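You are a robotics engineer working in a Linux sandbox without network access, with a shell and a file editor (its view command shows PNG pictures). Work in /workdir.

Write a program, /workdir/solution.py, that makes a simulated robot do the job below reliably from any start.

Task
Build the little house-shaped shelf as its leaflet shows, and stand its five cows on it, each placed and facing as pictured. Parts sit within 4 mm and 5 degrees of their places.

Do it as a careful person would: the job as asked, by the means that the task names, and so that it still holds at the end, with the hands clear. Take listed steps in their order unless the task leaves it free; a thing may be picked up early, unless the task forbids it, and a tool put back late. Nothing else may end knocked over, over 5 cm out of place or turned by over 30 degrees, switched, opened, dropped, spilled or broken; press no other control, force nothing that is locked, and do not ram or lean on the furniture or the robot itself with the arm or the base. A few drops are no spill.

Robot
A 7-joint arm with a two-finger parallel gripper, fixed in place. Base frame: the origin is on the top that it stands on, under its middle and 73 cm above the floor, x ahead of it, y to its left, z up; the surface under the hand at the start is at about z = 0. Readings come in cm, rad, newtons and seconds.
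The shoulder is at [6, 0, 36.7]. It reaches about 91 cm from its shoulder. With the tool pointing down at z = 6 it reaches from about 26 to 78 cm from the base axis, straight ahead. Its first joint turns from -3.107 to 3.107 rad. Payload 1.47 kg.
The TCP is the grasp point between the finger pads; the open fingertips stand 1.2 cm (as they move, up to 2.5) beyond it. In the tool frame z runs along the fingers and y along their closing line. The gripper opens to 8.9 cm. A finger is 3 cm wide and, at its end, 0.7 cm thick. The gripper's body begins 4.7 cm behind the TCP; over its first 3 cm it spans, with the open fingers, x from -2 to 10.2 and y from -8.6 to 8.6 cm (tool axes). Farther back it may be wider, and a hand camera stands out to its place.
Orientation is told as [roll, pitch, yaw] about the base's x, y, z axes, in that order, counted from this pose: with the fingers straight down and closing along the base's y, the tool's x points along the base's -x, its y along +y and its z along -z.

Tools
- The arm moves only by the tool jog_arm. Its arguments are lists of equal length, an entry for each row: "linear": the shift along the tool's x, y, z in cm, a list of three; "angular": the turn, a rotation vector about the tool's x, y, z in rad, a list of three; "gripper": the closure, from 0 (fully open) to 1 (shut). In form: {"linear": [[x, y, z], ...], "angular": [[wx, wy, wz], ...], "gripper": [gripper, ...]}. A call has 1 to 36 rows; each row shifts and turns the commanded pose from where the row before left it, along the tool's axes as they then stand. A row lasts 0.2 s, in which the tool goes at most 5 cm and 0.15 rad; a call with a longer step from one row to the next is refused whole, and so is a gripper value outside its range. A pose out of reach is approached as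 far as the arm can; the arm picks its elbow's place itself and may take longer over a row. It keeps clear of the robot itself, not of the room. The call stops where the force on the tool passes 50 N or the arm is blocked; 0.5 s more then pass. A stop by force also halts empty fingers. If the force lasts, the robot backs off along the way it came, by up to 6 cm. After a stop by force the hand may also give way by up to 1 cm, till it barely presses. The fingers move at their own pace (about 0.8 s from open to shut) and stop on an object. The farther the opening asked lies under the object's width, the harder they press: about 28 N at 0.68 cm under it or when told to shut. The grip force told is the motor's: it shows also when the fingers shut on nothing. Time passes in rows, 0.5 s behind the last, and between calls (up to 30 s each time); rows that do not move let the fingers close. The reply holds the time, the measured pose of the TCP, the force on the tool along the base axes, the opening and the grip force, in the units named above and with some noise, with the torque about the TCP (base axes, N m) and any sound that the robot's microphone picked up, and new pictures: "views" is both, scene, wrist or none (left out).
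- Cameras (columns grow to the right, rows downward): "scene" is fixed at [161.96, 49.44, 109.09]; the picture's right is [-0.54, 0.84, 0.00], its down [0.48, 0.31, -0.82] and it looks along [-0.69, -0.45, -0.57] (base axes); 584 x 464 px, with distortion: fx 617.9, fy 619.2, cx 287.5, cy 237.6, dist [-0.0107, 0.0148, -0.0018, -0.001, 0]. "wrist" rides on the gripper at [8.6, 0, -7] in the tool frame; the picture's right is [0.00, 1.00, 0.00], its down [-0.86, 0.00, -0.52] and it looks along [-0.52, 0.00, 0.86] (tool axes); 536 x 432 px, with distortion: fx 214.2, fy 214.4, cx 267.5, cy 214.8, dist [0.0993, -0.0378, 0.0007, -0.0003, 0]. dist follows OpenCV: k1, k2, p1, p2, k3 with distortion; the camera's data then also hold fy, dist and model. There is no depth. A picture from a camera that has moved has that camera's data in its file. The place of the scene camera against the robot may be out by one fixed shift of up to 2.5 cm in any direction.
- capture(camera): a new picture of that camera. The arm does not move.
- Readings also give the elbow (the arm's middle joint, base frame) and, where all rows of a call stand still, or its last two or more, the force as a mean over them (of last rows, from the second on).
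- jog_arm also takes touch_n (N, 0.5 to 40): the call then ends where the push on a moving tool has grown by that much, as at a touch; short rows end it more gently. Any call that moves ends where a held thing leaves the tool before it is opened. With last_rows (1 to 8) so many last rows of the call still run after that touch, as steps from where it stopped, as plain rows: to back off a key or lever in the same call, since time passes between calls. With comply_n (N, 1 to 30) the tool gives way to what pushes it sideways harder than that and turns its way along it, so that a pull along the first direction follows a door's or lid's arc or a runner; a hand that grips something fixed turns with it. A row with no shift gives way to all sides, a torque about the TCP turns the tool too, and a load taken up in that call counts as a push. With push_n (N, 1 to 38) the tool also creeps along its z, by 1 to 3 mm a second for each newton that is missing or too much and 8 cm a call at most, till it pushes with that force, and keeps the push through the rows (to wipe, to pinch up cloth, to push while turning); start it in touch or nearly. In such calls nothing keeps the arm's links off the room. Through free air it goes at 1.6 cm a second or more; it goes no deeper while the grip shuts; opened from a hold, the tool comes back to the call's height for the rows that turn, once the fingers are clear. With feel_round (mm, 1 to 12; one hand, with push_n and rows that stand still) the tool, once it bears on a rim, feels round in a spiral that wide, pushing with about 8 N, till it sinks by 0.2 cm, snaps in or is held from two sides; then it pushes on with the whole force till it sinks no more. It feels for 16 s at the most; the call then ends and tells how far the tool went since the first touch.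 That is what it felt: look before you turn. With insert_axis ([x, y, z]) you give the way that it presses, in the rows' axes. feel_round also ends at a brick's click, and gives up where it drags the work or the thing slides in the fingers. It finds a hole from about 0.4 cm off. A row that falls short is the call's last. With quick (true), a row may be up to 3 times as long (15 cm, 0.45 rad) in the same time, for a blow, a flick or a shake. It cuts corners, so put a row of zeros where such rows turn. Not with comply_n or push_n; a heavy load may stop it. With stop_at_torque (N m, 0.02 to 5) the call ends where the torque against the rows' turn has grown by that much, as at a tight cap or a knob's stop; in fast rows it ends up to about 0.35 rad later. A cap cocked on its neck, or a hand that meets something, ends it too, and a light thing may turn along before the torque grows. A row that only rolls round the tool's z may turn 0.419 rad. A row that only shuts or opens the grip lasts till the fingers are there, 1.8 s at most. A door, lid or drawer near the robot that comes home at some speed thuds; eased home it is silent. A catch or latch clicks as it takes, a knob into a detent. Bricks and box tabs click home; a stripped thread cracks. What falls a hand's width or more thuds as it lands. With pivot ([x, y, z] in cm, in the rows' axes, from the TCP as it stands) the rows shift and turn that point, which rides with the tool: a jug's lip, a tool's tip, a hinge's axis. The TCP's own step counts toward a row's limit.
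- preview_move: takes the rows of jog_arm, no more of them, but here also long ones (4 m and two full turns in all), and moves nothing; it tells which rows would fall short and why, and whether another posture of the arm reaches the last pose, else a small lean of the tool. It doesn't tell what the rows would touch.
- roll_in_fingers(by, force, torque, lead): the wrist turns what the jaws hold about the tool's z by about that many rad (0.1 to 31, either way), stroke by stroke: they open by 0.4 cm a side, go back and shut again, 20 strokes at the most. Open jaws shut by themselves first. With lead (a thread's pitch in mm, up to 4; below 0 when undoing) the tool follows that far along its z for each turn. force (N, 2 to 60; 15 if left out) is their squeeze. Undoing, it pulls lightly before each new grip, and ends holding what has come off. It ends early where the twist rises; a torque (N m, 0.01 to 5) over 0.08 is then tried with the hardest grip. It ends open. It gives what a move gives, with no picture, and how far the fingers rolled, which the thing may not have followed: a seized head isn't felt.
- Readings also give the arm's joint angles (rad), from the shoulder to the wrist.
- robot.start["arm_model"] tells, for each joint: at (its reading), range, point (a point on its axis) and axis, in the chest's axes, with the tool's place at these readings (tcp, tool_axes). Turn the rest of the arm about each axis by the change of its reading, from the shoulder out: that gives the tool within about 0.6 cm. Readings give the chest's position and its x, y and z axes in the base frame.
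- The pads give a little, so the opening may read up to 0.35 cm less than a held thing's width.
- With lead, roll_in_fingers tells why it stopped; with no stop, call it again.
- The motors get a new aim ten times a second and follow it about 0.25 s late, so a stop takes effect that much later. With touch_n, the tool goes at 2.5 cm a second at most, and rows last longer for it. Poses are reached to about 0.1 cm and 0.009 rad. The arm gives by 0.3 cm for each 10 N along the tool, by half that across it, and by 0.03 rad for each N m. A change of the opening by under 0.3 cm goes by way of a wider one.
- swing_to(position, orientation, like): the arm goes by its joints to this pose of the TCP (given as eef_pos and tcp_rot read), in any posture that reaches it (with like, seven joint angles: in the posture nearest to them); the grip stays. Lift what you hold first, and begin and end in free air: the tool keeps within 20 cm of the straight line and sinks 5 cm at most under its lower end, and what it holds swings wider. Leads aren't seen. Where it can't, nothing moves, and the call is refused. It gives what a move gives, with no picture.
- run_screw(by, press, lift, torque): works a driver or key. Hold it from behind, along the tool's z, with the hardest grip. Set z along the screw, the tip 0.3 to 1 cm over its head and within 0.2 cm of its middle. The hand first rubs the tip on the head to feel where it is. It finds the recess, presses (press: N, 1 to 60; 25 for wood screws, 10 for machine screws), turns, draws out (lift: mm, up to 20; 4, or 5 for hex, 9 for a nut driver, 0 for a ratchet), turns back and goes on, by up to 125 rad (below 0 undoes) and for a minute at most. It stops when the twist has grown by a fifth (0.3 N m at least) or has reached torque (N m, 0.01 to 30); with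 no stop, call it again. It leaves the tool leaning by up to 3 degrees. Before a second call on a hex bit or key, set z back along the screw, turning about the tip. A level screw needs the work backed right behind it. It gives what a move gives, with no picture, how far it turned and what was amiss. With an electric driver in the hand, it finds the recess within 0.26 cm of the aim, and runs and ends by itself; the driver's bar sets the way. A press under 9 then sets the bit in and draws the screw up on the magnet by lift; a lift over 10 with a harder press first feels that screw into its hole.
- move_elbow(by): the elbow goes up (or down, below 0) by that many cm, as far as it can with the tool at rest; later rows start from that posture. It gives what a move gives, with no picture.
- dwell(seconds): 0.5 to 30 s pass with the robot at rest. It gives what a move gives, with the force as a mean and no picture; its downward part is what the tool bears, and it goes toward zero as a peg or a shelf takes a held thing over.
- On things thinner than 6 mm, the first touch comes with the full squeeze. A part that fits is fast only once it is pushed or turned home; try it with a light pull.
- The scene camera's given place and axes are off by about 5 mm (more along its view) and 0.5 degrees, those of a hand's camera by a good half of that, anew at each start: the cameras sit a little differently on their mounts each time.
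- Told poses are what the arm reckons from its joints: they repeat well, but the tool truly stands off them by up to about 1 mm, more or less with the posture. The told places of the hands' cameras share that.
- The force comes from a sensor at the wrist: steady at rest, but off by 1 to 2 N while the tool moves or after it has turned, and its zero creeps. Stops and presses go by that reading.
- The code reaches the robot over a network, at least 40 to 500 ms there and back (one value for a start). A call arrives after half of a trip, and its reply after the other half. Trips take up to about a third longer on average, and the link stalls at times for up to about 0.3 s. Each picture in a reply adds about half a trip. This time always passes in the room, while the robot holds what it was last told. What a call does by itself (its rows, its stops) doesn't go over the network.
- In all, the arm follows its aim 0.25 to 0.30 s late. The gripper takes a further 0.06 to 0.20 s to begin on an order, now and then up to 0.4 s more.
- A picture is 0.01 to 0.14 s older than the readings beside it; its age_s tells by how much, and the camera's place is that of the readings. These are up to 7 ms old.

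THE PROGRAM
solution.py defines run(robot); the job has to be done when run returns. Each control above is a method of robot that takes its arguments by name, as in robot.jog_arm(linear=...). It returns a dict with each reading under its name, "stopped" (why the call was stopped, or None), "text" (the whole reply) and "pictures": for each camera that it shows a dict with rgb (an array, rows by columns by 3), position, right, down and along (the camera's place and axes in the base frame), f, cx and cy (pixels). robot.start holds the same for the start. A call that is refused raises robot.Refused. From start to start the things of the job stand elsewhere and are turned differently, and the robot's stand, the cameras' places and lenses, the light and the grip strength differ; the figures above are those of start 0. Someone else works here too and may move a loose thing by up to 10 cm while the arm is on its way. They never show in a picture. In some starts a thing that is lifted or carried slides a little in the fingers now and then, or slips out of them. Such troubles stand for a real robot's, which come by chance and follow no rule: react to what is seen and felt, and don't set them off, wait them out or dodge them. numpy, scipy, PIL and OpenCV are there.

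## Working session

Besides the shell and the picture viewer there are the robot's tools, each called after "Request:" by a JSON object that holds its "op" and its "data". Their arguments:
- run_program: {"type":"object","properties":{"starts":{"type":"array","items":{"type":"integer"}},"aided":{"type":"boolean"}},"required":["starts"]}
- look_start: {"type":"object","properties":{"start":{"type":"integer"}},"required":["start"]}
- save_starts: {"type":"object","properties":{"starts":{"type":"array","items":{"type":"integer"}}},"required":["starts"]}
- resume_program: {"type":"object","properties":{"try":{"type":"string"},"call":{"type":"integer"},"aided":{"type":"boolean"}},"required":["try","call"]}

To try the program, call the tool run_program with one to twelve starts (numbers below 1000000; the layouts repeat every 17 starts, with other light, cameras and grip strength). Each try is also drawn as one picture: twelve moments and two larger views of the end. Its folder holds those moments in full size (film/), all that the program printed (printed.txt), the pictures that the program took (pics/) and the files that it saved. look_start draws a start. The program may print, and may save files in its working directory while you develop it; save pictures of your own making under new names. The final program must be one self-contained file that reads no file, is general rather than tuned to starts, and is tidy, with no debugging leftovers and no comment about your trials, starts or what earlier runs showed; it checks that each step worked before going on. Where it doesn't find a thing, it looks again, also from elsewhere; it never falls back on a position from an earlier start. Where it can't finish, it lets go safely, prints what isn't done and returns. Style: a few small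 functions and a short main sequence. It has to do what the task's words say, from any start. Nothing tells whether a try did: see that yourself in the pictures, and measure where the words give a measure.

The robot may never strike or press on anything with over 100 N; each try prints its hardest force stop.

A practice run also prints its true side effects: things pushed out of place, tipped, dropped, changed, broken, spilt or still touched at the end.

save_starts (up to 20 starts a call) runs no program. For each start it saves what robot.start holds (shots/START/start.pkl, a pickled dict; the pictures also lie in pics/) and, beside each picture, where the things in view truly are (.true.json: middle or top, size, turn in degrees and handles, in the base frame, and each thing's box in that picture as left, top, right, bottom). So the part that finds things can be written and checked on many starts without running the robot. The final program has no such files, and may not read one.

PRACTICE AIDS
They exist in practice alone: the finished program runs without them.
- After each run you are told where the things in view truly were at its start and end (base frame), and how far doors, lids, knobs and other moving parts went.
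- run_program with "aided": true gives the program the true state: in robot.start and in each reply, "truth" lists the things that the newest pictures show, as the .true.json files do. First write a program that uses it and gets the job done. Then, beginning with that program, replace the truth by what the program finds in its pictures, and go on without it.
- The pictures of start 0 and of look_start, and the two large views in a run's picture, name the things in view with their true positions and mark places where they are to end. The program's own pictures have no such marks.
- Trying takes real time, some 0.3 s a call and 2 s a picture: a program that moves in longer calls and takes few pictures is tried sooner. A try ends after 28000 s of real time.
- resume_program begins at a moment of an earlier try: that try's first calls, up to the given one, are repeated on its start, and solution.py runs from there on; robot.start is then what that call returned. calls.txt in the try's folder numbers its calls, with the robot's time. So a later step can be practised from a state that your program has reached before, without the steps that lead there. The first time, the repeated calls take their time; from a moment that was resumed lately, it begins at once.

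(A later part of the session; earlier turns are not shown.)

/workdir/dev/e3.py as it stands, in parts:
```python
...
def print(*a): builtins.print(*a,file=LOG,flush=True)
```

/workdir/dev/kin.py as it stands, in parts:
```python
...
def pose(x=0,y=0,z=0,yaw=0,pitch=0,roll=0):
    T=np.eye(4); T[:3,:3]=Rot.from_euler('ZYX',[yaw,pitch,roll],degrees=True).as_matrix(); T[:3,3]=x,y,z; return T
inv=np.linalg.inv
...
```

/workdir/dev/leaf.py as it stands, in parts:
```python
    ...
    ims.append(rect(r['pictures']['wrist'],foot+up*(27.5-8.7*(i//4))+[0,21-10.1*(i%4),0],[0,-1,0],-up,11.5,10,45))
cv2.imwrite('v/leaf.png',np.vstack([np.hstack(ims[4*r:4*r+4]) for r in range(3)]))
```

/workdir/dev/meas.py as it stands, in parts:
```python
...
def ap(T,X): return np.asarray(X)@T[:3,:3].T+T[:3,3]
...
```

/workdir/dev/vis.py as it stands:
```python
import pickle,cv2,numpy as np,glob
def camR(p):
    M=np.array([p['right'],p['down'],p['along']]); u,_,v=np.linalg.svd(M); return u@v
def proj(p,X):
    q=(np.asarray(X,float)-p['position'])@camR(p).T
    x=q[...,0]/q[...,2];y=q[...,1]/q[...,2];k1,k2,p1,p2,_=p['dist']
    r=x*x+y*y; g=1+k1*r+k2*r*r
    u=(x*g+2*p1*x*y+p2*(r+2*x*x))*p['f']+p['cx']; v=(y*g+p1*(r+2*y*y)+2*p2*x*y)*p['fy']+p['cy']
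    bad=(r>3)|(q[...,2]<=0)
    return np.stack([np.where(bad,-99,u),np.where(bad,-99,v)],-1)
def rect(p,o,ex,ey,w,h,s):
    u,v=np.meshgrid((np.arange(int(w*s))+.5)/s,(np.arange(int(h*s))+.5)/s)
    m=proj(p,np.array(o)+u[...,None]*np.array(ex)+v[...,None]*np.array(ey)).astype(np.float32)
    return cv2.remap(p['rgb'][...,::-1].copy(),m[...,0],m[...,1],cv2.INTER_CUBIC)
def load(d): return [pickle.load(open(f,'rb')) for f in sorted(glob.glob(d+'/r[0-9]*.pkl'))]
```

```bash
cd /workdir; cat > dev/leaf2.py <<'EOF'
import sys; sys.path.insert(0,'dev')
from vis import *
from scipy.ndimage import map_coordinates
from scipy.optimize import least_squares
im=cv2.imread('v/leaf.png').astype(float)
# rough correspondences (plinth frame -> px in v/leaf.png)
pan={6:[((-11,-4.7,0),(639,819)),((11,-4.7,0),(921,840)),((11,4.7,2.2),(954,781)),((-11,-4.7,2.2),(640,792)),((-9.5,-3.3,16),(667,604)),((9.5,-3.3,16),(905,622))],
 4:[((-11,-4.7,0),(1674,357)),((11,-4.7,0),(1950,379)),((11,4.7,2.2),(1982,320)),((-11,-4.7,2.2),(1675,330)),((-9.5,-3.3,16),(1701,146)),((9.5,-3.3,16),(1935,163))],
 3:[((-11,-4.7,0),(1159,355)),((11,-4.7,0),(1434,377)),((11,4.7,2.2),(1467,318)),((-11,-4.7,2.2),(1160,328)),((-9.5,-3.3,16),(1186,145)),((9.5,-3.3,16),(1419,162))],
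 7:[((-11,-4.7,0),(1177,826)),((11,-4.7,0),(1420,845)),((11,4.7,2.2),(1449,793)),((-11,-4.7,2.2),(1178,802)),((-9.5,-3.3,16),(1201,640)),((9.5,-3.3,16),(1407,656))]}
def box(x0,x1,y0,y1,z0,z1):
    return [((x0,y0,z0),(x1,y0,z0)),((x0,y0,z1),(x1,y0,z1)),((x0,y0,z0),(x0,y0,z1)),((x1,y0,z0),(x1,y0,z1)),((x1,y1,z0),(x1,y1,z1)),((x1,y0,z0),(x1,y1,z0)),((x1,y0,z1),(x1,y1,z1)),((x0,y0,z1),(x0,y1,z1))]
E=np.array(box(-11,11,-4.7,4.7,0,2.2)+box(8.1,9.5,-3.3,2.3,2.2,16)+box(-9.5,-8.1,-3.3,2.3,2.2,16),float)
COW=[[(-1.46,0,2.39,.98),(.44,0,2.38,.95)],[(1.39,0,3.8,.87),(2.1,0,3.52,.56)],[(.44,0,2.38,.67),(1.39,0,3.8,.67)]]
for s in(-1,1): COW+=[[(-1.61,s*.54,.35,.45),(-1.77,s*.46,1.8,.5)],[(.93,s*.54,.35,.45),(.61,s*.46,1.8,.5)]]
COW=np.array(COW); t=np.linspace(0,1,12)[None,:,None]; B=(COW[:,:1]*(1-t)+COW[:,1:]*t).reshape(-1,4)
out=[]
g=cv2.GaussianBlur(im.mean(2),(0,0),1); ridge=g-cv2.morphologyEx(g,cv2.MORPH_CLOSE,np.ones((7,7)))
for k,c in pan.items():
    X=np.array([[*a,1] for a,b in c],float); U=np.array([b for a,b in c],float)
    A=np.linalg.lstsq(X,U,rcond=None)[0]
    for it in range(4):
        t=np.linspace(.15,.85,12)[None,:,None]; P=(E[:,:1]*(1-t)+E[:,1:]*t).reshape(-1,3); P=np.c_[P,np.ones(len(P))]
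        d=np.repeat((E[:,1]-E[:,0])@A[:3],12,0); n=d[:,::-1]*[1,-1]/np.linalg.norm(d,axis=1)[:,None]
        s=np.arange(-3,3.01,.1); S=(P@A)[:,None]+s[None,:,None]*n[:,None]
        v=map_coordinates(ridge,[S[...,1],S[...,0]],order=3); j=v.argmin(1); ok=v.min(1)<-4
        O=P@A+n*s[j][:,None]
        A=least_squares(lambda a:((P@a.reshape(4,2)-O)*n).sum(1)[ok],A.ravel(),loss='cauchy',f_scale=.5).x.reshape(4,2)
    print(k,A.round(2).tolist())
    u0,v0=(np.array([0,0,8,1])@A).astype(int)-[160,110]
    vv,uu=np.mgrid[v0:v0+240:1/3,u0:u0+320:1/3]
    big=cv2.remap(im.astype(np.uint8),uu.astype(np.float32),vv.astype(np.float32),cv2.INTER_CUBIC)
    b=big.astype(float)
    def sd(x,y,z,sg,uu,vv):
        C=np.c_[B[:,:3]*[sg,sg,1]+[x,y,z],np.ones(len(B))]@A; sc=np.linalg.norm(A[:3,0])
        return (np.hypot(uu[...,None]-C[:,0],vv[...,None]-C[:,1])/sc-B[:,3]).min(-1)
    for z in {6:[2.2],4:[2.2],3:[7],7:[2.2,9.6]}[k]:
      for sg in(1,-1):
        best=[]
        s0=sd(-sg*3.9,-.5,z,sg,uu,vv); lab=cv2.GaussianBlur(b,(0,0),2)
        gx=cv2.Sobel(lab,-1,1,0);gy=cv2.Sobel(lab,-1,0,1); ny,nx=np.gradient(s0); I,J=np.nonzero(np.abs(s0)<.015)
        for di in range(-20,21):
            for dj in range(-25,26):
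                best.append((np.sqrt(np.linalg.norm(gx[I+di,J+dj]*nx[I,J,None]+gy[I+di,J+dj]*ny[I,J,None],axis=1)).mean(),di,dj))
        _,di,dj=max(best); d=np.linalg.solve(A[:2].T,[dj/3,di/3]); print('  cow z',z,'x,y',np.round(d+[-sg*3.9,-.5],2),'px',dj/3,di/3)
        big[I+di,J+dj]=(0,255,255)
    for e in E:
        p=((np.c_[e,[1,1]]@A-[u0,v0])*3).round().astype(int); cv2.line(big,tuple(p[0].tolist()),tuple(p[1].tolist()),(0,0,255))
    out.append(big)
cv2.imwrite('v/a.png',np.vstack([np.hstack(out[:2]),np.hstack(out[2:])]))
EOF
python dev/leaf2.py
```

```text
6 [[12.61, 0.9], [3.4, -3.23], [-0.06, -12.94], [795.83, 813.53]]
  cow z 2.2 x,y [-3.8  -0.58] px 1.0 0.3333333333333333
  cow z 2.2 x,y [ 3.98 -1.1 ] px -1.0 2.0
4 [[12.37, 0.93], [3.06, -2.24], [0.12, -13.0], [1825.71, 354.66]]
  cow z 2.2 x,y [-4.16 -0.76] px -4.0 0.3333333333333333
  cow z 2.2 x,y [ 4.08 -1.32] px -0.3333333333333333 2.0
3 [[12.32, 0.89], [3.15, -2.41], [0.05, -13.03], [1310.93, 352.68]]
  cow z 7 x,y [-3.51 -2.57] px -1.6666666666666667 5.333333333333333
  cow z 7 x,y [ 4.5  -3.04] px -0.6666666666666666 6.666666666666667
7 [[10.85, 0.8], [2.84, -2.34], [0.08, -11.59], [1311.82, 824.1]]
  cow z 2.2 x,y [-3.81 -0.61] px 0.6666666666666666 0.3333333333333333
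  cow z 2.2 x,y [ 3.95 -1.05] px -1.0 1.3333333333333333
  cow z 9.6 x,y [-3.81 -1.32] px -1.3333333333333333 2.0
  cow z 9.6 x,y [ 4.17 -2.12] px -1.6666666666666667 4.0
```

View /workdir/v/a.png

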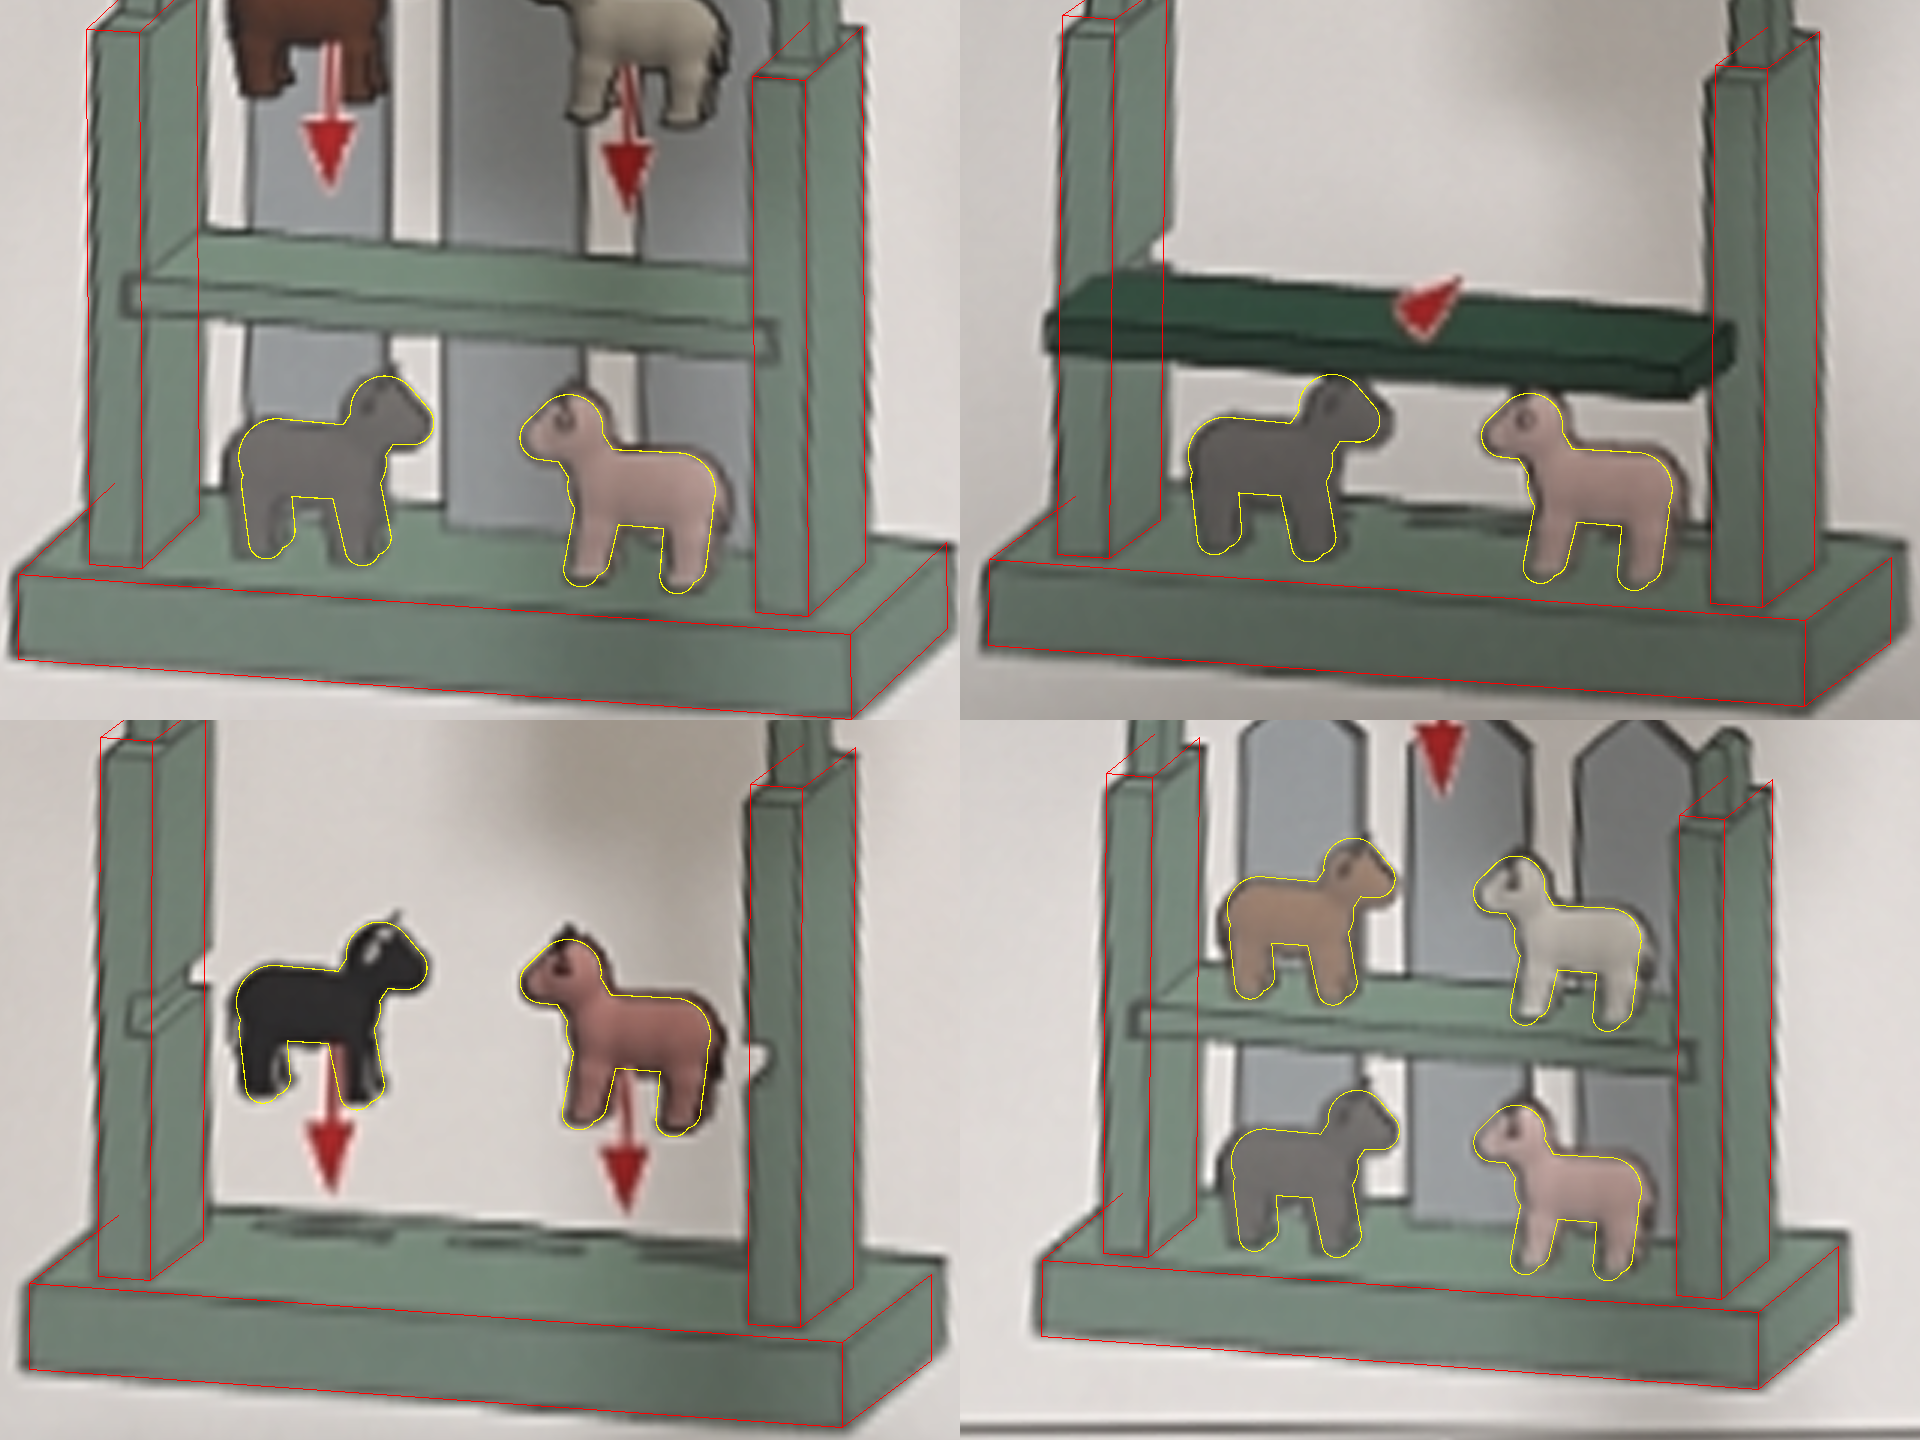

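```bash
cd /workdir; cat > dev/leaf3.py <<'EOF'
import sys; sys.path.insert(0,'dev')
from vis import *
from scipy.ndimage import map_coordinates
from scipy.optimize import least_squares
im=cv2.imread('v/leaf.png').astype(float)
C6=[(-11,-4.7,0),(11,-4.7,0),(11,4.7,2.2),(-11,-4.7,2.2),(-9.5,-3.3,16),(9.5,-3.3,16),(9.5,2.3,16)]
pan={6:[(639,819),(921,840),(954,781),(640,792),(667,604),(905,622),(924,608)],
 4:[(1674,357),(1950,379),(1982,320),(1675,330),(1701,149),(1935,165),(1953,154)],
 5:[(152,822),(383,839),(411,790),(153,799),(174,646),(370,660),(386,650)],
 7:[(1177,826),(1420,845),(1449,793),(1178,802),(1201,641),(1407,657),(1423,646)]}
def box(x0,x1,y0,y1,z0,z1):
    return [((x0,y0,z0),(x1,y0,z0)),((x0,y0,z1),(x1,y0,z1)),((x0,y0,z0),(x0,y0,z1)),((x1,y0,z0),(x1,y0,z1)),((x1,y1,z0),(x1,y1,z1)),((x1,y0,z0),(x1,y1,z0)),((x1,y0,z1),(x1,y1,z1)),((x0,y0,z1),(x0,y1,z1))]
E0=box(-11,11,-4.7,4.7,0,2.2)+box(8.1,9.5,-3.3,2.3,2.2,16)+box(-9.5,-8.1,-3.3,2.3,2.2,16)
COW=[[(-1.46,0,2.39,.98),(.44,0,2.38,.95)],[(1.39,0,3.8,.87),(2.1,0,3.52,.56)],[(.44,0,2.38,.67),(1.39,0,3.8,.67)]]
for s in(-1,1): COW+=[[(-1.61,s*.54,.35,.45),(-1.77,s*.46,1.8,.5)],[(.93,s*.54,.35,.45),(.61,s*.46,1.8,.5)]]
COW=np.array(COW); t=np.linspace(0,1,12)[None,:,None]; B=(COW[:,:1]*(1-t)+COW[:,1:]*t).reshape(-1,4)
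out=[]
g=cv2.GaussianBlur(im.mean(2),(0,0),1); ridge=g-cv2.morphologyEx(g,cv2.MORPH_CLOSE,np.ones((7,7)))
def pr(a,X):
    X=np.array(X,float)-[0,0,8]; return X@a[:6].reshape(3,2)/(1+X@a[8:11])[...,None]+a[6:8]
for k,c in pan.items():
    E=np.array(E0+([((-8,-3.3,z),(8,-3.3,z)) for z in(8.6,9.6)]+[((-8,2.3,9.6),(6,2.3,9.6))] if k>4 else []),float)
    U=np.array(c,float); A=np.r_[12,1,3,-3,0,-13,U.mean(0),0,0,0]
    A=least_squares(lambda a:np.r_[(pr(a,C6)-U).ravel(),a[8:]*300],A).x
    for it in range(6):
        t=np.linspace(.15,.85,16)[None,:,None]; P=(E[:,:1]*(1-t)+E[:,1:]*t).reshape(-1,3)
        d=np.repeat(pr(A,E[:,1])-pr(A,E[:,0]),16,0); n=d[:,::-1]*[1,-1]/np.linalg.norm(d,axis=1)[:,None]
        s=np.arange(-3,3.01,.1); S=pr(A,P)[:,None]+s[None,:,None]*n[:,None]
        v=map_coordinates(ridge,[S[...,1],S[...,0]],order=3); j=v.argmin(1); ok=v.min(1)<-4
        O=pr(A,P)+n*s[j][:,None]
        r=least_squares(lambda a:((pr(a,P)-O)*n).sum(1)[ok],A,loss='cauchy',f_scale=.7,x_scale='jac'); A=r.x
    print(k,A.round(4).tolist(),np.median(abs(r.fun)))
    u0,v0=A[6:8].astype(int)-[160,110]
    vv,uu=np.mgrid[v0:v0+240:1/3,u0:u0+320:1/3]
    big=cv2.remap(im.astype(np.uint8),uu.astype(np.float32),vv.astype(np.float32),cv2.INTER_CUBIC)
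    b=big.astype(float)
    def sd(x,y,z,sg,uu,vv):
        C=pr(A,B[:,:3]*[sg,sg,1]+[x,y,z]); sc=np.linalg.norm(A[:6:2])
        return (np.hypot(uu[...,None]-C[:,0],vv[...,None]-C[:,1])/sc-B[:,3]-.1).min(-1)
    for z in {6:[2.2],4:[2.2],5:[2.2],7:[2.2,9.6]}[k]:
      for sg in(1,-1):
        best=[]
        s0=sd(-sg*3.9,-.5,z,sg,uu,vv); lab=cv2.GaussianBlur(b,(0,0),2)
        gx=cv2.Sobel(lab,-1,1,0);gy=cv2.Sobel(lab,-1,0,1); ny,nx=np.gradient(s0); I,J=np.nonzero(np.abs(s0)<.015)
        for di in range(-15,16):
            for dj in range(-15,16):
                best.append((np.sqrt(np.linalg.norm(gx[I+di,J+dj]*nx[I,J,None]+gy[I+di,J+dj]*ny[I,J,None],axis=1)).mean(),di,dj))
        _,di,dj=max(best); X=np.array([-sg*3.9,-.5,z+2.4]); J2=(pr(A,X+np.eye(3)[:2])-pr(A,X)).T; d=np.linalg.solve(J2,[dj/3,di/3]); print('  cow z',z,'x,y',np.round(d+[-sg*3.9,-.5],2),'x if y=-.5',round(-sg*3.9+dj/3/J2[0,0],2),'px',dj/3,di/3)
        big[I+di,J+dj]=(0,255,255)
    for e in E:
        p=((pr(A,e)-[u0,v0])*3).round().astype(int); cv2.line(big,tuple(p[0].tolist()),tuple(p[1].tolist()),(0,0,255))
    out.append(big)
cv2.imwrite('v/a.png',np.vstack([np.hstack(out[:2]),np.hstack(out[2:])]))
EOF
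python dev/leaf3.py
```

```text
6 [12.565, 0.8924, 3.2615, -2.9329, 0.0354, -12.9994, 795.1865, 710.3979, -0.0001, -0.0007, 0.0013] 0.5918769276444126
  cow z 2.2 x,y [-3.9  -0.61] x if y=-.5 -3.93 px -0.3333333333333333 0.3333333333333333
  cow z 2.2 x,y [ 4.25 -0.62] x if y=-.5 4.22 px 4.0 0.6666666666666666
4 [12.3267, 0.9128, 3.1405, -2.6632, -0.0016, -12.7022, 1826.1419, 250.9892, -0.0003, -0.0005, 0.0011] 0.5042247334487318
  cow z 2.2 x,y [-3.89 -0.87] x if y=-.5 -3.98 px -1.0 1.0
  cow z 2.2 x,y [ 4.31 -0.86] x if y=-.5 4.22 px 4.0 1.3333333333333333
5 [10.3333, 0.7698, 2.6286, -2.5014, 0.0484, -10.7479, 279.7518, 732.2539, -0.0005, -0.0006, 0.001] 0.5019310539049393
  cow z 2.2 x,y [-3.93 -0.64] x if y=-.5 -3.96 px -0.6666666666666666 0.3333333333333333
  cow z 2.2 x,y [ 4.35 -0.62] x if y=-.5 4.32 px 4.333333333333333 0.6666666666666666
7 [10.8135, 0.8131, 2.777, -2.5974, 0.0525, -11.266, 1311.406, 732.4747, -0.0006, -0.0003, 0.0009] 0.5967615432228108
  cow z 2.2 x,y [-3.9  -0.63] x if y=-.5 -3.93 px -0.3333333333333333 0.3333333333333333
  cow z 2.2 x,y [3.8  0.37] x if y=-.5 4.02 px 1.3333333333333333 -2.3333333333333335
  cow z 9.6 x,y [-3.89 -1.52] x if y=-.5 -4.15 px -2.6666666666666665 2.6666666666666665
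  cow z 9.6 x,y [ 4.14 -1.45] x if y=-.5 3.9 px 0.0 2.6666666666666665
```

View /workdir/v/a.png

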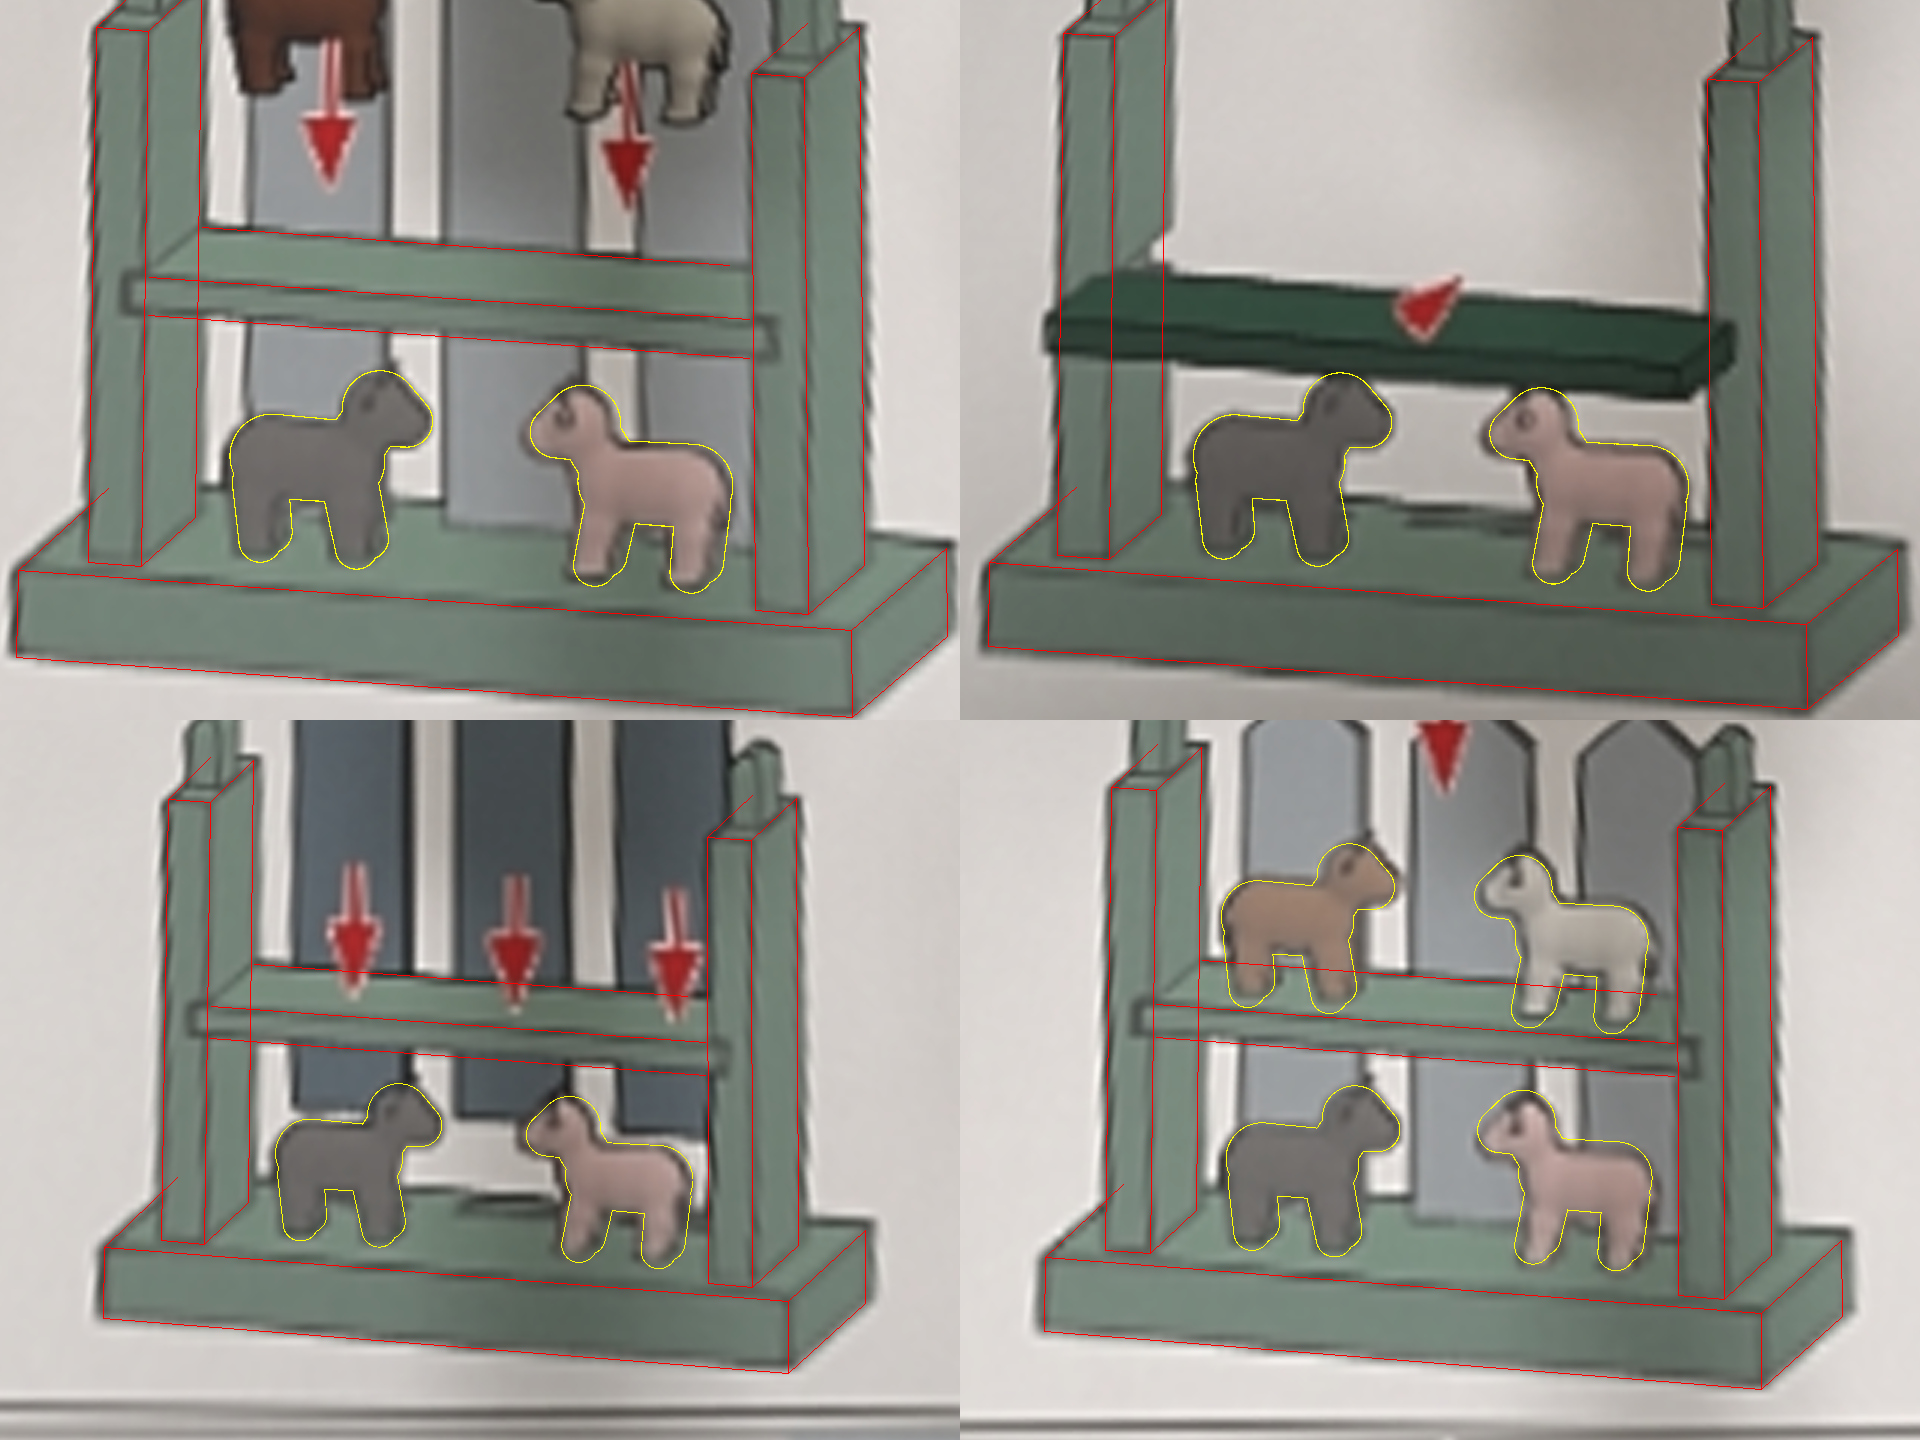

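```bash
cd /workdir; cat > /tmp/c.py <<'EOF'
import cv2,numpy as np
im=cv2.imread('v/leaf.png')
a=cv2.resize(im[1000:1320,750:1034],None,fx=3.5,fy=3.5,interpolation=cv2.INTER_CUBIC)
b=cv2.resize(im[1096:1320,170:390],None,fx=5,fy=5,interpolation=cv2.INTER_CUBIC)
o=np.hstack([a,b]); cv2.imwrite('v/a.png',(255*np.clip(o/170,0,1)**.7).astype(np.uint8))
EOF
python /tmp/c.py; cat dev/e1.py; ls runs/002_start7 runs/003_start7
```

```text
def run(robot):
    a=Arm(robot)
    c=robot.start['pictures']['scene']
    z=c['right']; 
    mid=c['position']+c['along']*42
    a.move(a.p+[0,0,20])
    R=axes(c['down'],-c['along'])
    p=mid+R[:,2]*8
    a.swing(p,R)
    for g in (0,.3,.5,.7,1):
        a.grip=g
        a.move(p,R,views='both',hold=6)
    a.grip=.5
    for k in (1,-1):
        R2=R@rz(k*np.pi/2)
        a.swing(p,R2)
        a.move(p,R2,views='both',hold=6)
    # are rows relative to the commanded or the measured pose?
    for i in range(6):
        r=robot.jog_arm(linear=[[0,0,0]],angular=[[0,0,0]],gripper=[.5]); print(r['eef_pos'],r['tcp_rot'],r['joint angles'])
    for i in range(8):
        r=robot.jog_arm(linear=[[0.03,0,0]],angular=[[0,0,0]],gripper=[.5]); print(r['eef_pos'],r['tcp_rot'])
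    print(robot.preview_move(linear=[[0,0,10],[0,0,50]],angular=[[0,0,0]]*2,gripper=[.5]*2))
    print(robot.capture(camera='wrist').keys())
runs/002_start7:
calls.txt
film
film.png
pics
printed.txt
r000.pkl
r001.pkl
r002.pkl
r003.pkl
r004.pkl
r005.pkl
r006.pkl
r007.pkl
r008.pkl
r009.pkl
r010.pkl
r011.pkl
r012.pkl
solution.py

runs/003_start7:
calls.txt
film
film.png
pics
printed.txt
r000.pkl
r001.pkl
r002.pkl
r003.pkl
r004.pkl
r005.pkl
r006.pkl
r007.pkl
r008.pkl
r009.pkl
r010.pkl
r011.pkl
r012.pkl
solution.py
```

View /workdir/v/a.png

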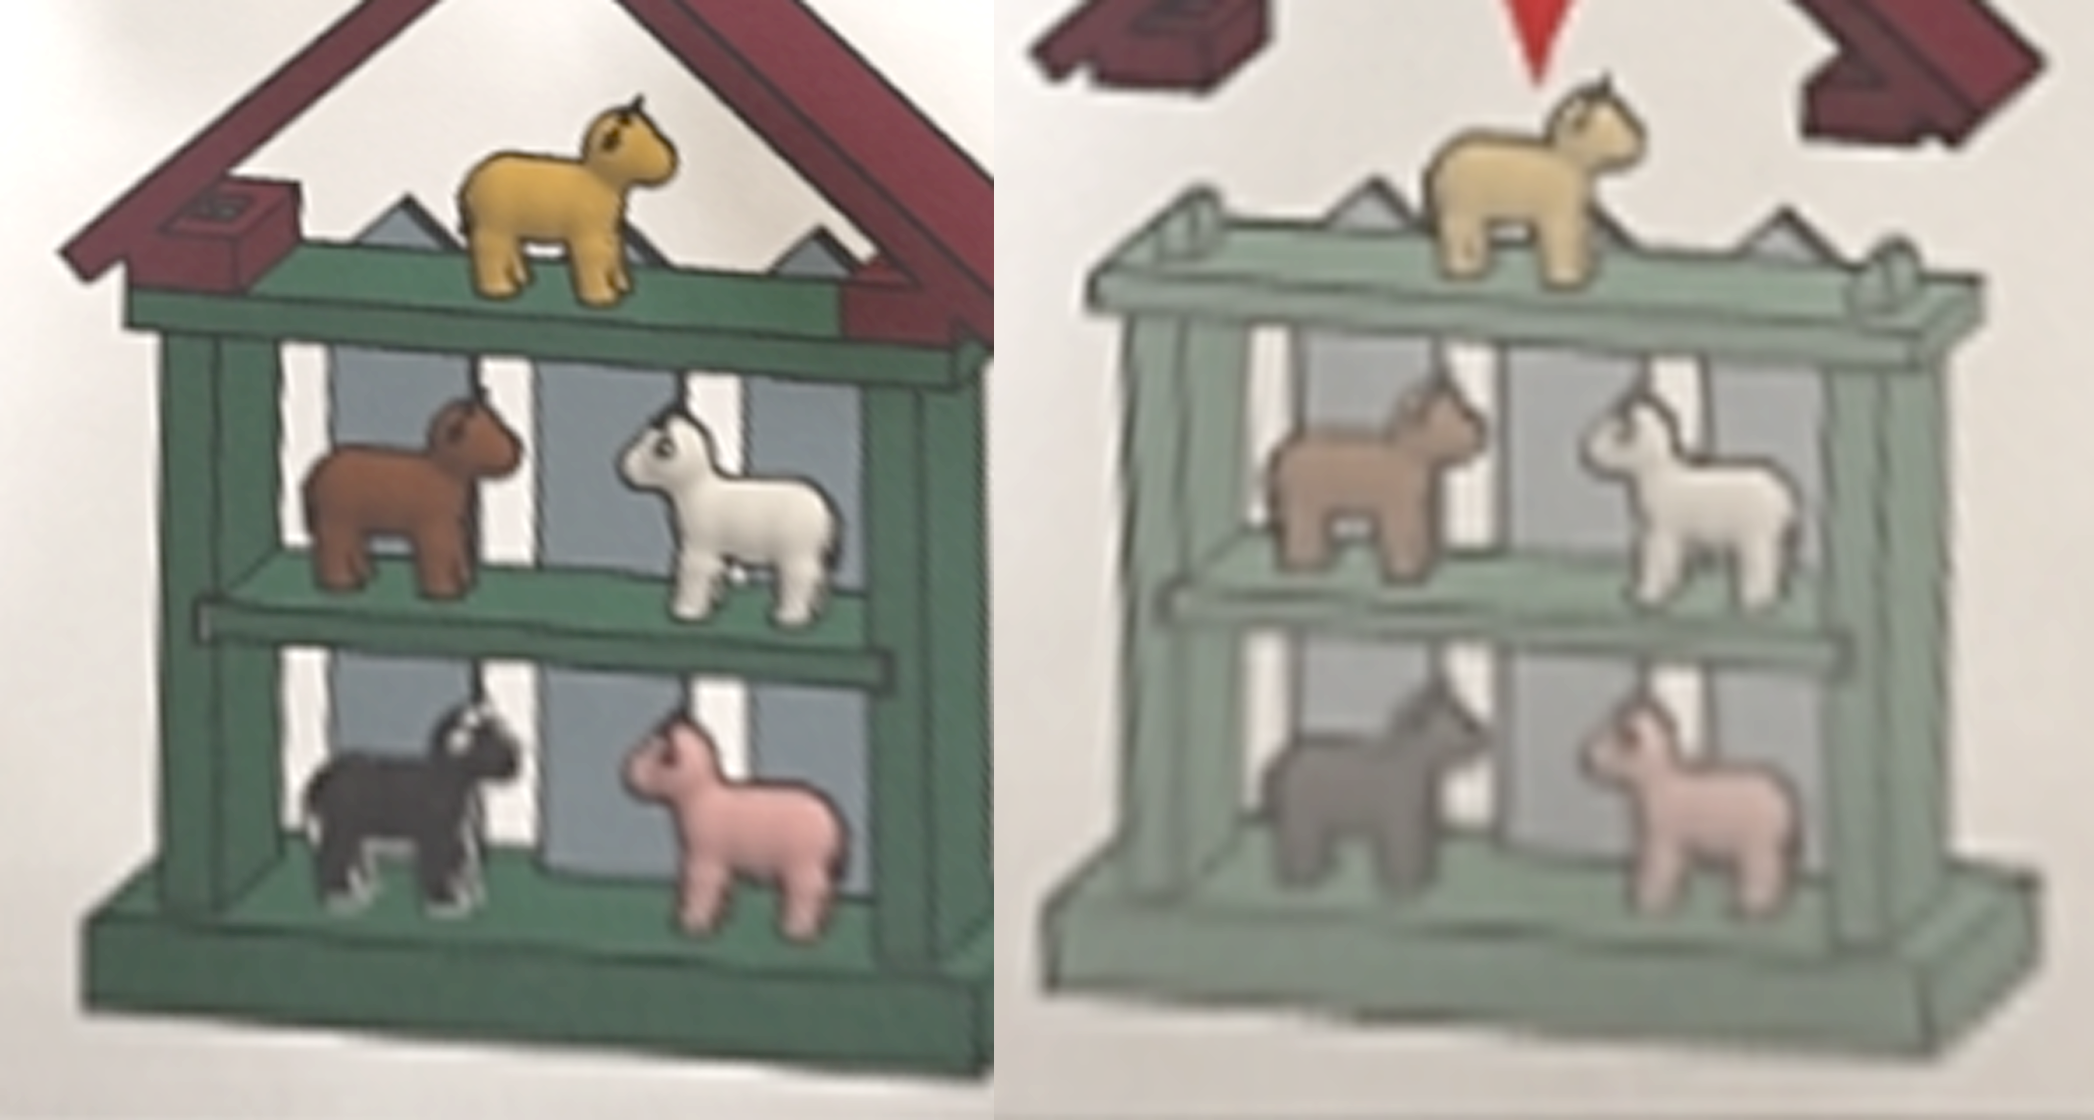

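```bash
cd /workdir
cat > dev/col.py <<'EOF'
import sys,json; sys.path.insert(0,'dev')
from meas import *
def truth(s):
    out={}
    for k in (s,s%17):
      for f in glob.glob(f'shots/{k}/pics/*.true.json'):
        for t in json.load(open(f))['things']: out[(t['name'],round(t['centre'][0]),round(t['centre'][1]))]=t
      if out: break
    return list(out.values())
if __name__=='__main__':
  for s in list(range(19))+[29,32,49,100012,555555]:
    st=pickle.load(open(f'shots/{s}/start.pkl','rb')); tr=truth(s); e=st['eef_pos']; a0=np.arctan2(e[1],e[0]-6)
    az=[np.degrees((np.arctan2(t['centre'][1],t['centre'][0]-6)-a0+np.pi)%(2*np.pi)-np.pi) for t in tr if 'leaflet' not in t['name']]
    p=[t for t in tr if 'plinth' in t['name']][0]; l=[t for t in tr if 'leaflet' in t['name']][0]; P=inv(pose(*p['centre'],yaw=p['yaw']))
    print(s,len(tr),np.round(e),round(np.degrees(a0)),'az',round(min(az)),round(max(az)),'plinth',p['centre'][:2],p['yaw'],'shoulder',ap(P,[6,0,0])[:2].round(),'leaf',ap(P,l['centre'])[:2].round(),l['yaw'])
  rows=[]
  for d in sorted(glob.glob('runs/00[78]*')):
    rs=load(d); row=[]
    for r in rs[4:9]:
        p=r['pictures']['wrist']; c=min([t for t in r['truth'] if 'little' in t['name']],key=lambda t:np.linalg.norm(proj(p,t['centre'])-[268,200])); u=proj(p,c['centre'])
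        row.append(cv2.resize(cv2.getRectSubPix(p['rgb'][...,::-1].copy(),(80,80),tuple(u.tolist())),(160,160),interpolation=cv2.INTER_CUBIC))
    while len(row)<5: row.append(row[0]*0)
    rows.append(np.hstack(row+[cv2.resize(rs[1]['pictures']['wrist']['rgb'][...,::-1],(200,160),interpolation=cv2.INTER_AREA)]))
  rows.append(rows[0]*0)
  cv2.imwrite('v/a.png',np.hstack([np.vstack(rows[:6]),np.vstack(rows[6:12])]))
EOF
python dev/col.py
```

```text
0 16 [ 31. -35.  27.] -55 az -40 36 plinth [35.0, -32.1] -176.0 shoulder [ 27. -34.] leaf [ 4. 28.] 180.0
1 16 [ 14. -50.  32.] -80 az -23 65 plinth [35.3, -31.2] 178.0 shoulder [ 30. -30.] leaf [-1. 29.] -179.0Traceback (most recent call last):
  File "/workdir/dev/col.py", line 14, in <module>
    p=[t for t in tr if 'plinth' in t['name']][0]; l=[t for t in tr if 'leaflet' in t['name']][0]; P=inv(pose(*p['centre'],yaw=p['yaw']))
                                                     ~~~~~~~~~~~~~~~~~~~~~~~~~~~~~~~~~~~~~~~~~^^^
IndexError: list index out of range
```

View /workdir/v/a.png

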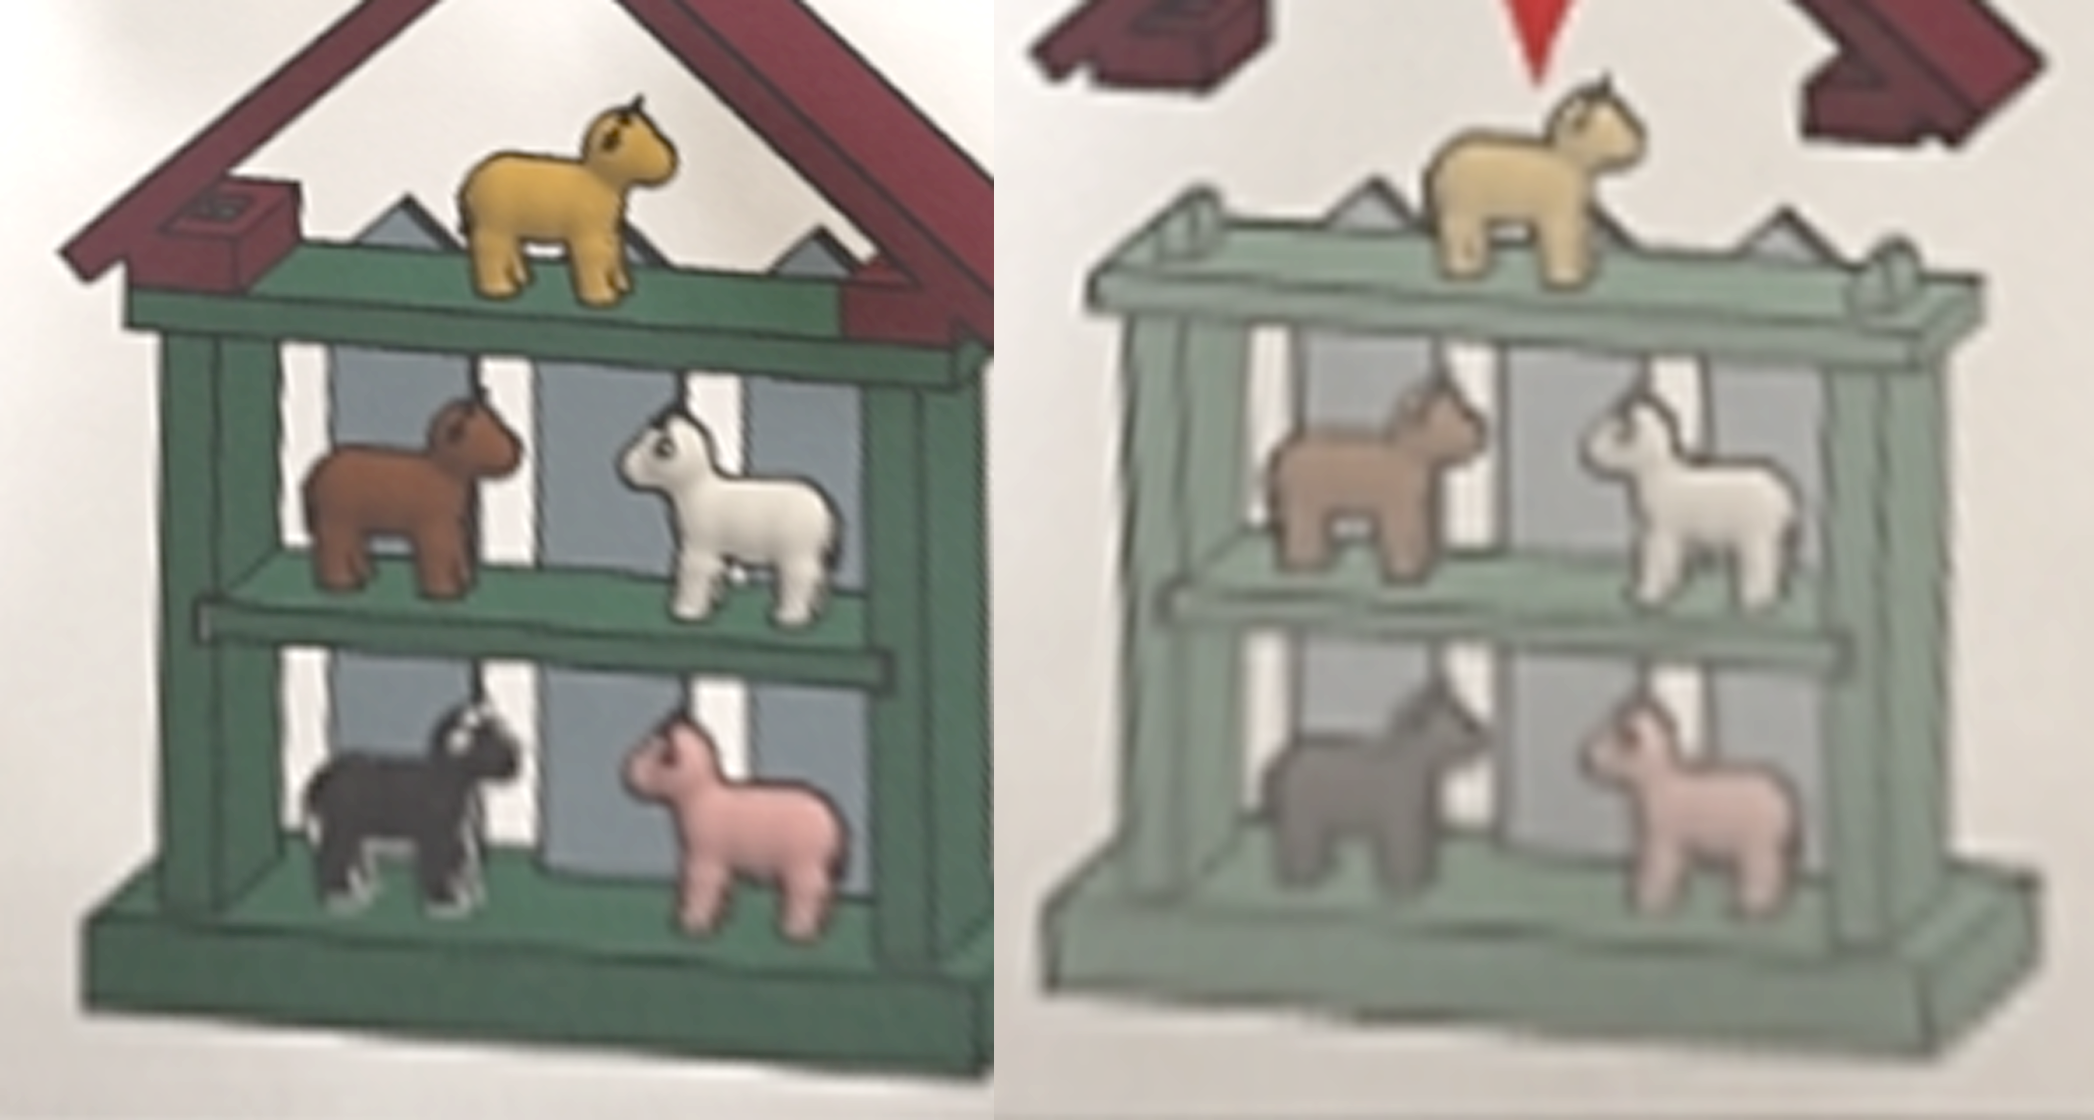

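```bash
cd /workdir; cat > dev/lay.py <<'EOF'
import glob,json,pickle,re,numpy as np
L={k:[] for k in range(17)}
def add(s,ts):
    for t in ts:
        many='side' in t['name'] or 'slat' in t['name'] or 'batten' in t['name']
        if not any(o['name']==t['name'] and (not many or np.linalg.norm(np.subtract(o['centre'],t['centre']))<2) for o in L[s%17]): L[s%17].append(t)
for f in glob.glob('shots/*/pics/*.true.json'): add(int(f.split('/')[1]),json.load(open(f))['things'])
for f in sorted(glob.glob('runs/00[78]*/r00[0-3].pkl')): add(int(re.search(r'start(\d+)',f)[1]),pickle.load(open(f,'rb'))['truth'])
pickle.dump(L,open('dev/layouts.pkl','wb'))
ref=[t['name'] for t in L[0]]
for k,v in L.items():
    n=[t['name'] for t in v]; print(k,len(v),[r for r in set(ref) if n.count(r)<ref.count(r)],[r for r in set(n) if r not in ref])
EOF
python dev/lay.py; python - <<'EOF'
import re
s=open('/workdir/dev/col.py').read()
s=s[:s.index('def truth')]+"LAY=pickle.load(open('dev/layouts.pkl','rb'))\ndef truth(s): return LAY[s%17]\n"+s[s.index("if __name__"):]
open('/workdir/dev/col.py','w').write(s)
EOF
python dev/col.py
```

```text
0 17 [] []
1 17 [] []
2 17 [] []
3 16 ['pine batten frame'] []
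4 17 ['pine batten frame'] ['starred arch']
5 16 ['cow shelf leaflet'] []
6 17 [] []
7 16 ['pine batten frame'] []
8 16 ['pine batten frame'] []
9 17 [] []
10 16 ['cow shelf leaflet'] []
11 16 ['pine batten frame'] []
12 18 ['pine batten frame'] ['red plinth', 'starred arch']
13 17 [] []
14 16 ['pine batten frame'] []
15 18 ['cow shelf leaflet'] ['red plinth', 'starred arch']
16 16 ['pine batten frame'] []
0 17 [ 31. -35.  27.] -55 az -40 36 plinth [35.0, -32.1] -176.0 shoulder [ 27. -34.] leaf [ 4. 28.] 180.0
1 17 [ 14. -50.  32.] -80 az -23 65 plinth [35.3, -31.2] 178.0 shoulder [ 30. -30.] leaf [-1. 29.] -179.0
2 17 [ 52. -14.  27.] -17 az -69 10 plinth [40.3, -26.5] -171.0 shoulder [ 30. -32.] leaf [ 5. 28.] -180.0
3 16 [ 27. -33.  32.] -58 az -14 51 plinth [44.6, -27.3] -177.0 shoulder [ 37. -29.] leaf [ 2. 27.] -179.0
4 17 [ 12. -35.  27.] -80 az -25 71 plinth [49.0, -25.3] -178.0 shoulder [ 42. -27.] leaf [-6. 27.] -179.0Traceback (most recent call last):
  File "/workdir/dev/col.py", line 9, in <module>
    p=[t for t in tr if 'plinth' in t['name']][0]; l=[t for t in tr if 'leaflet' in t['name']][0]; P=inv(pose(*p['centre'],yaw=p['yaw']))
                                                     ~~~~~~~~~~~~~~~~~~~~~~~~~~~~~~~~~~~~~~~~~^^^
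IndexError: list index out of range
```

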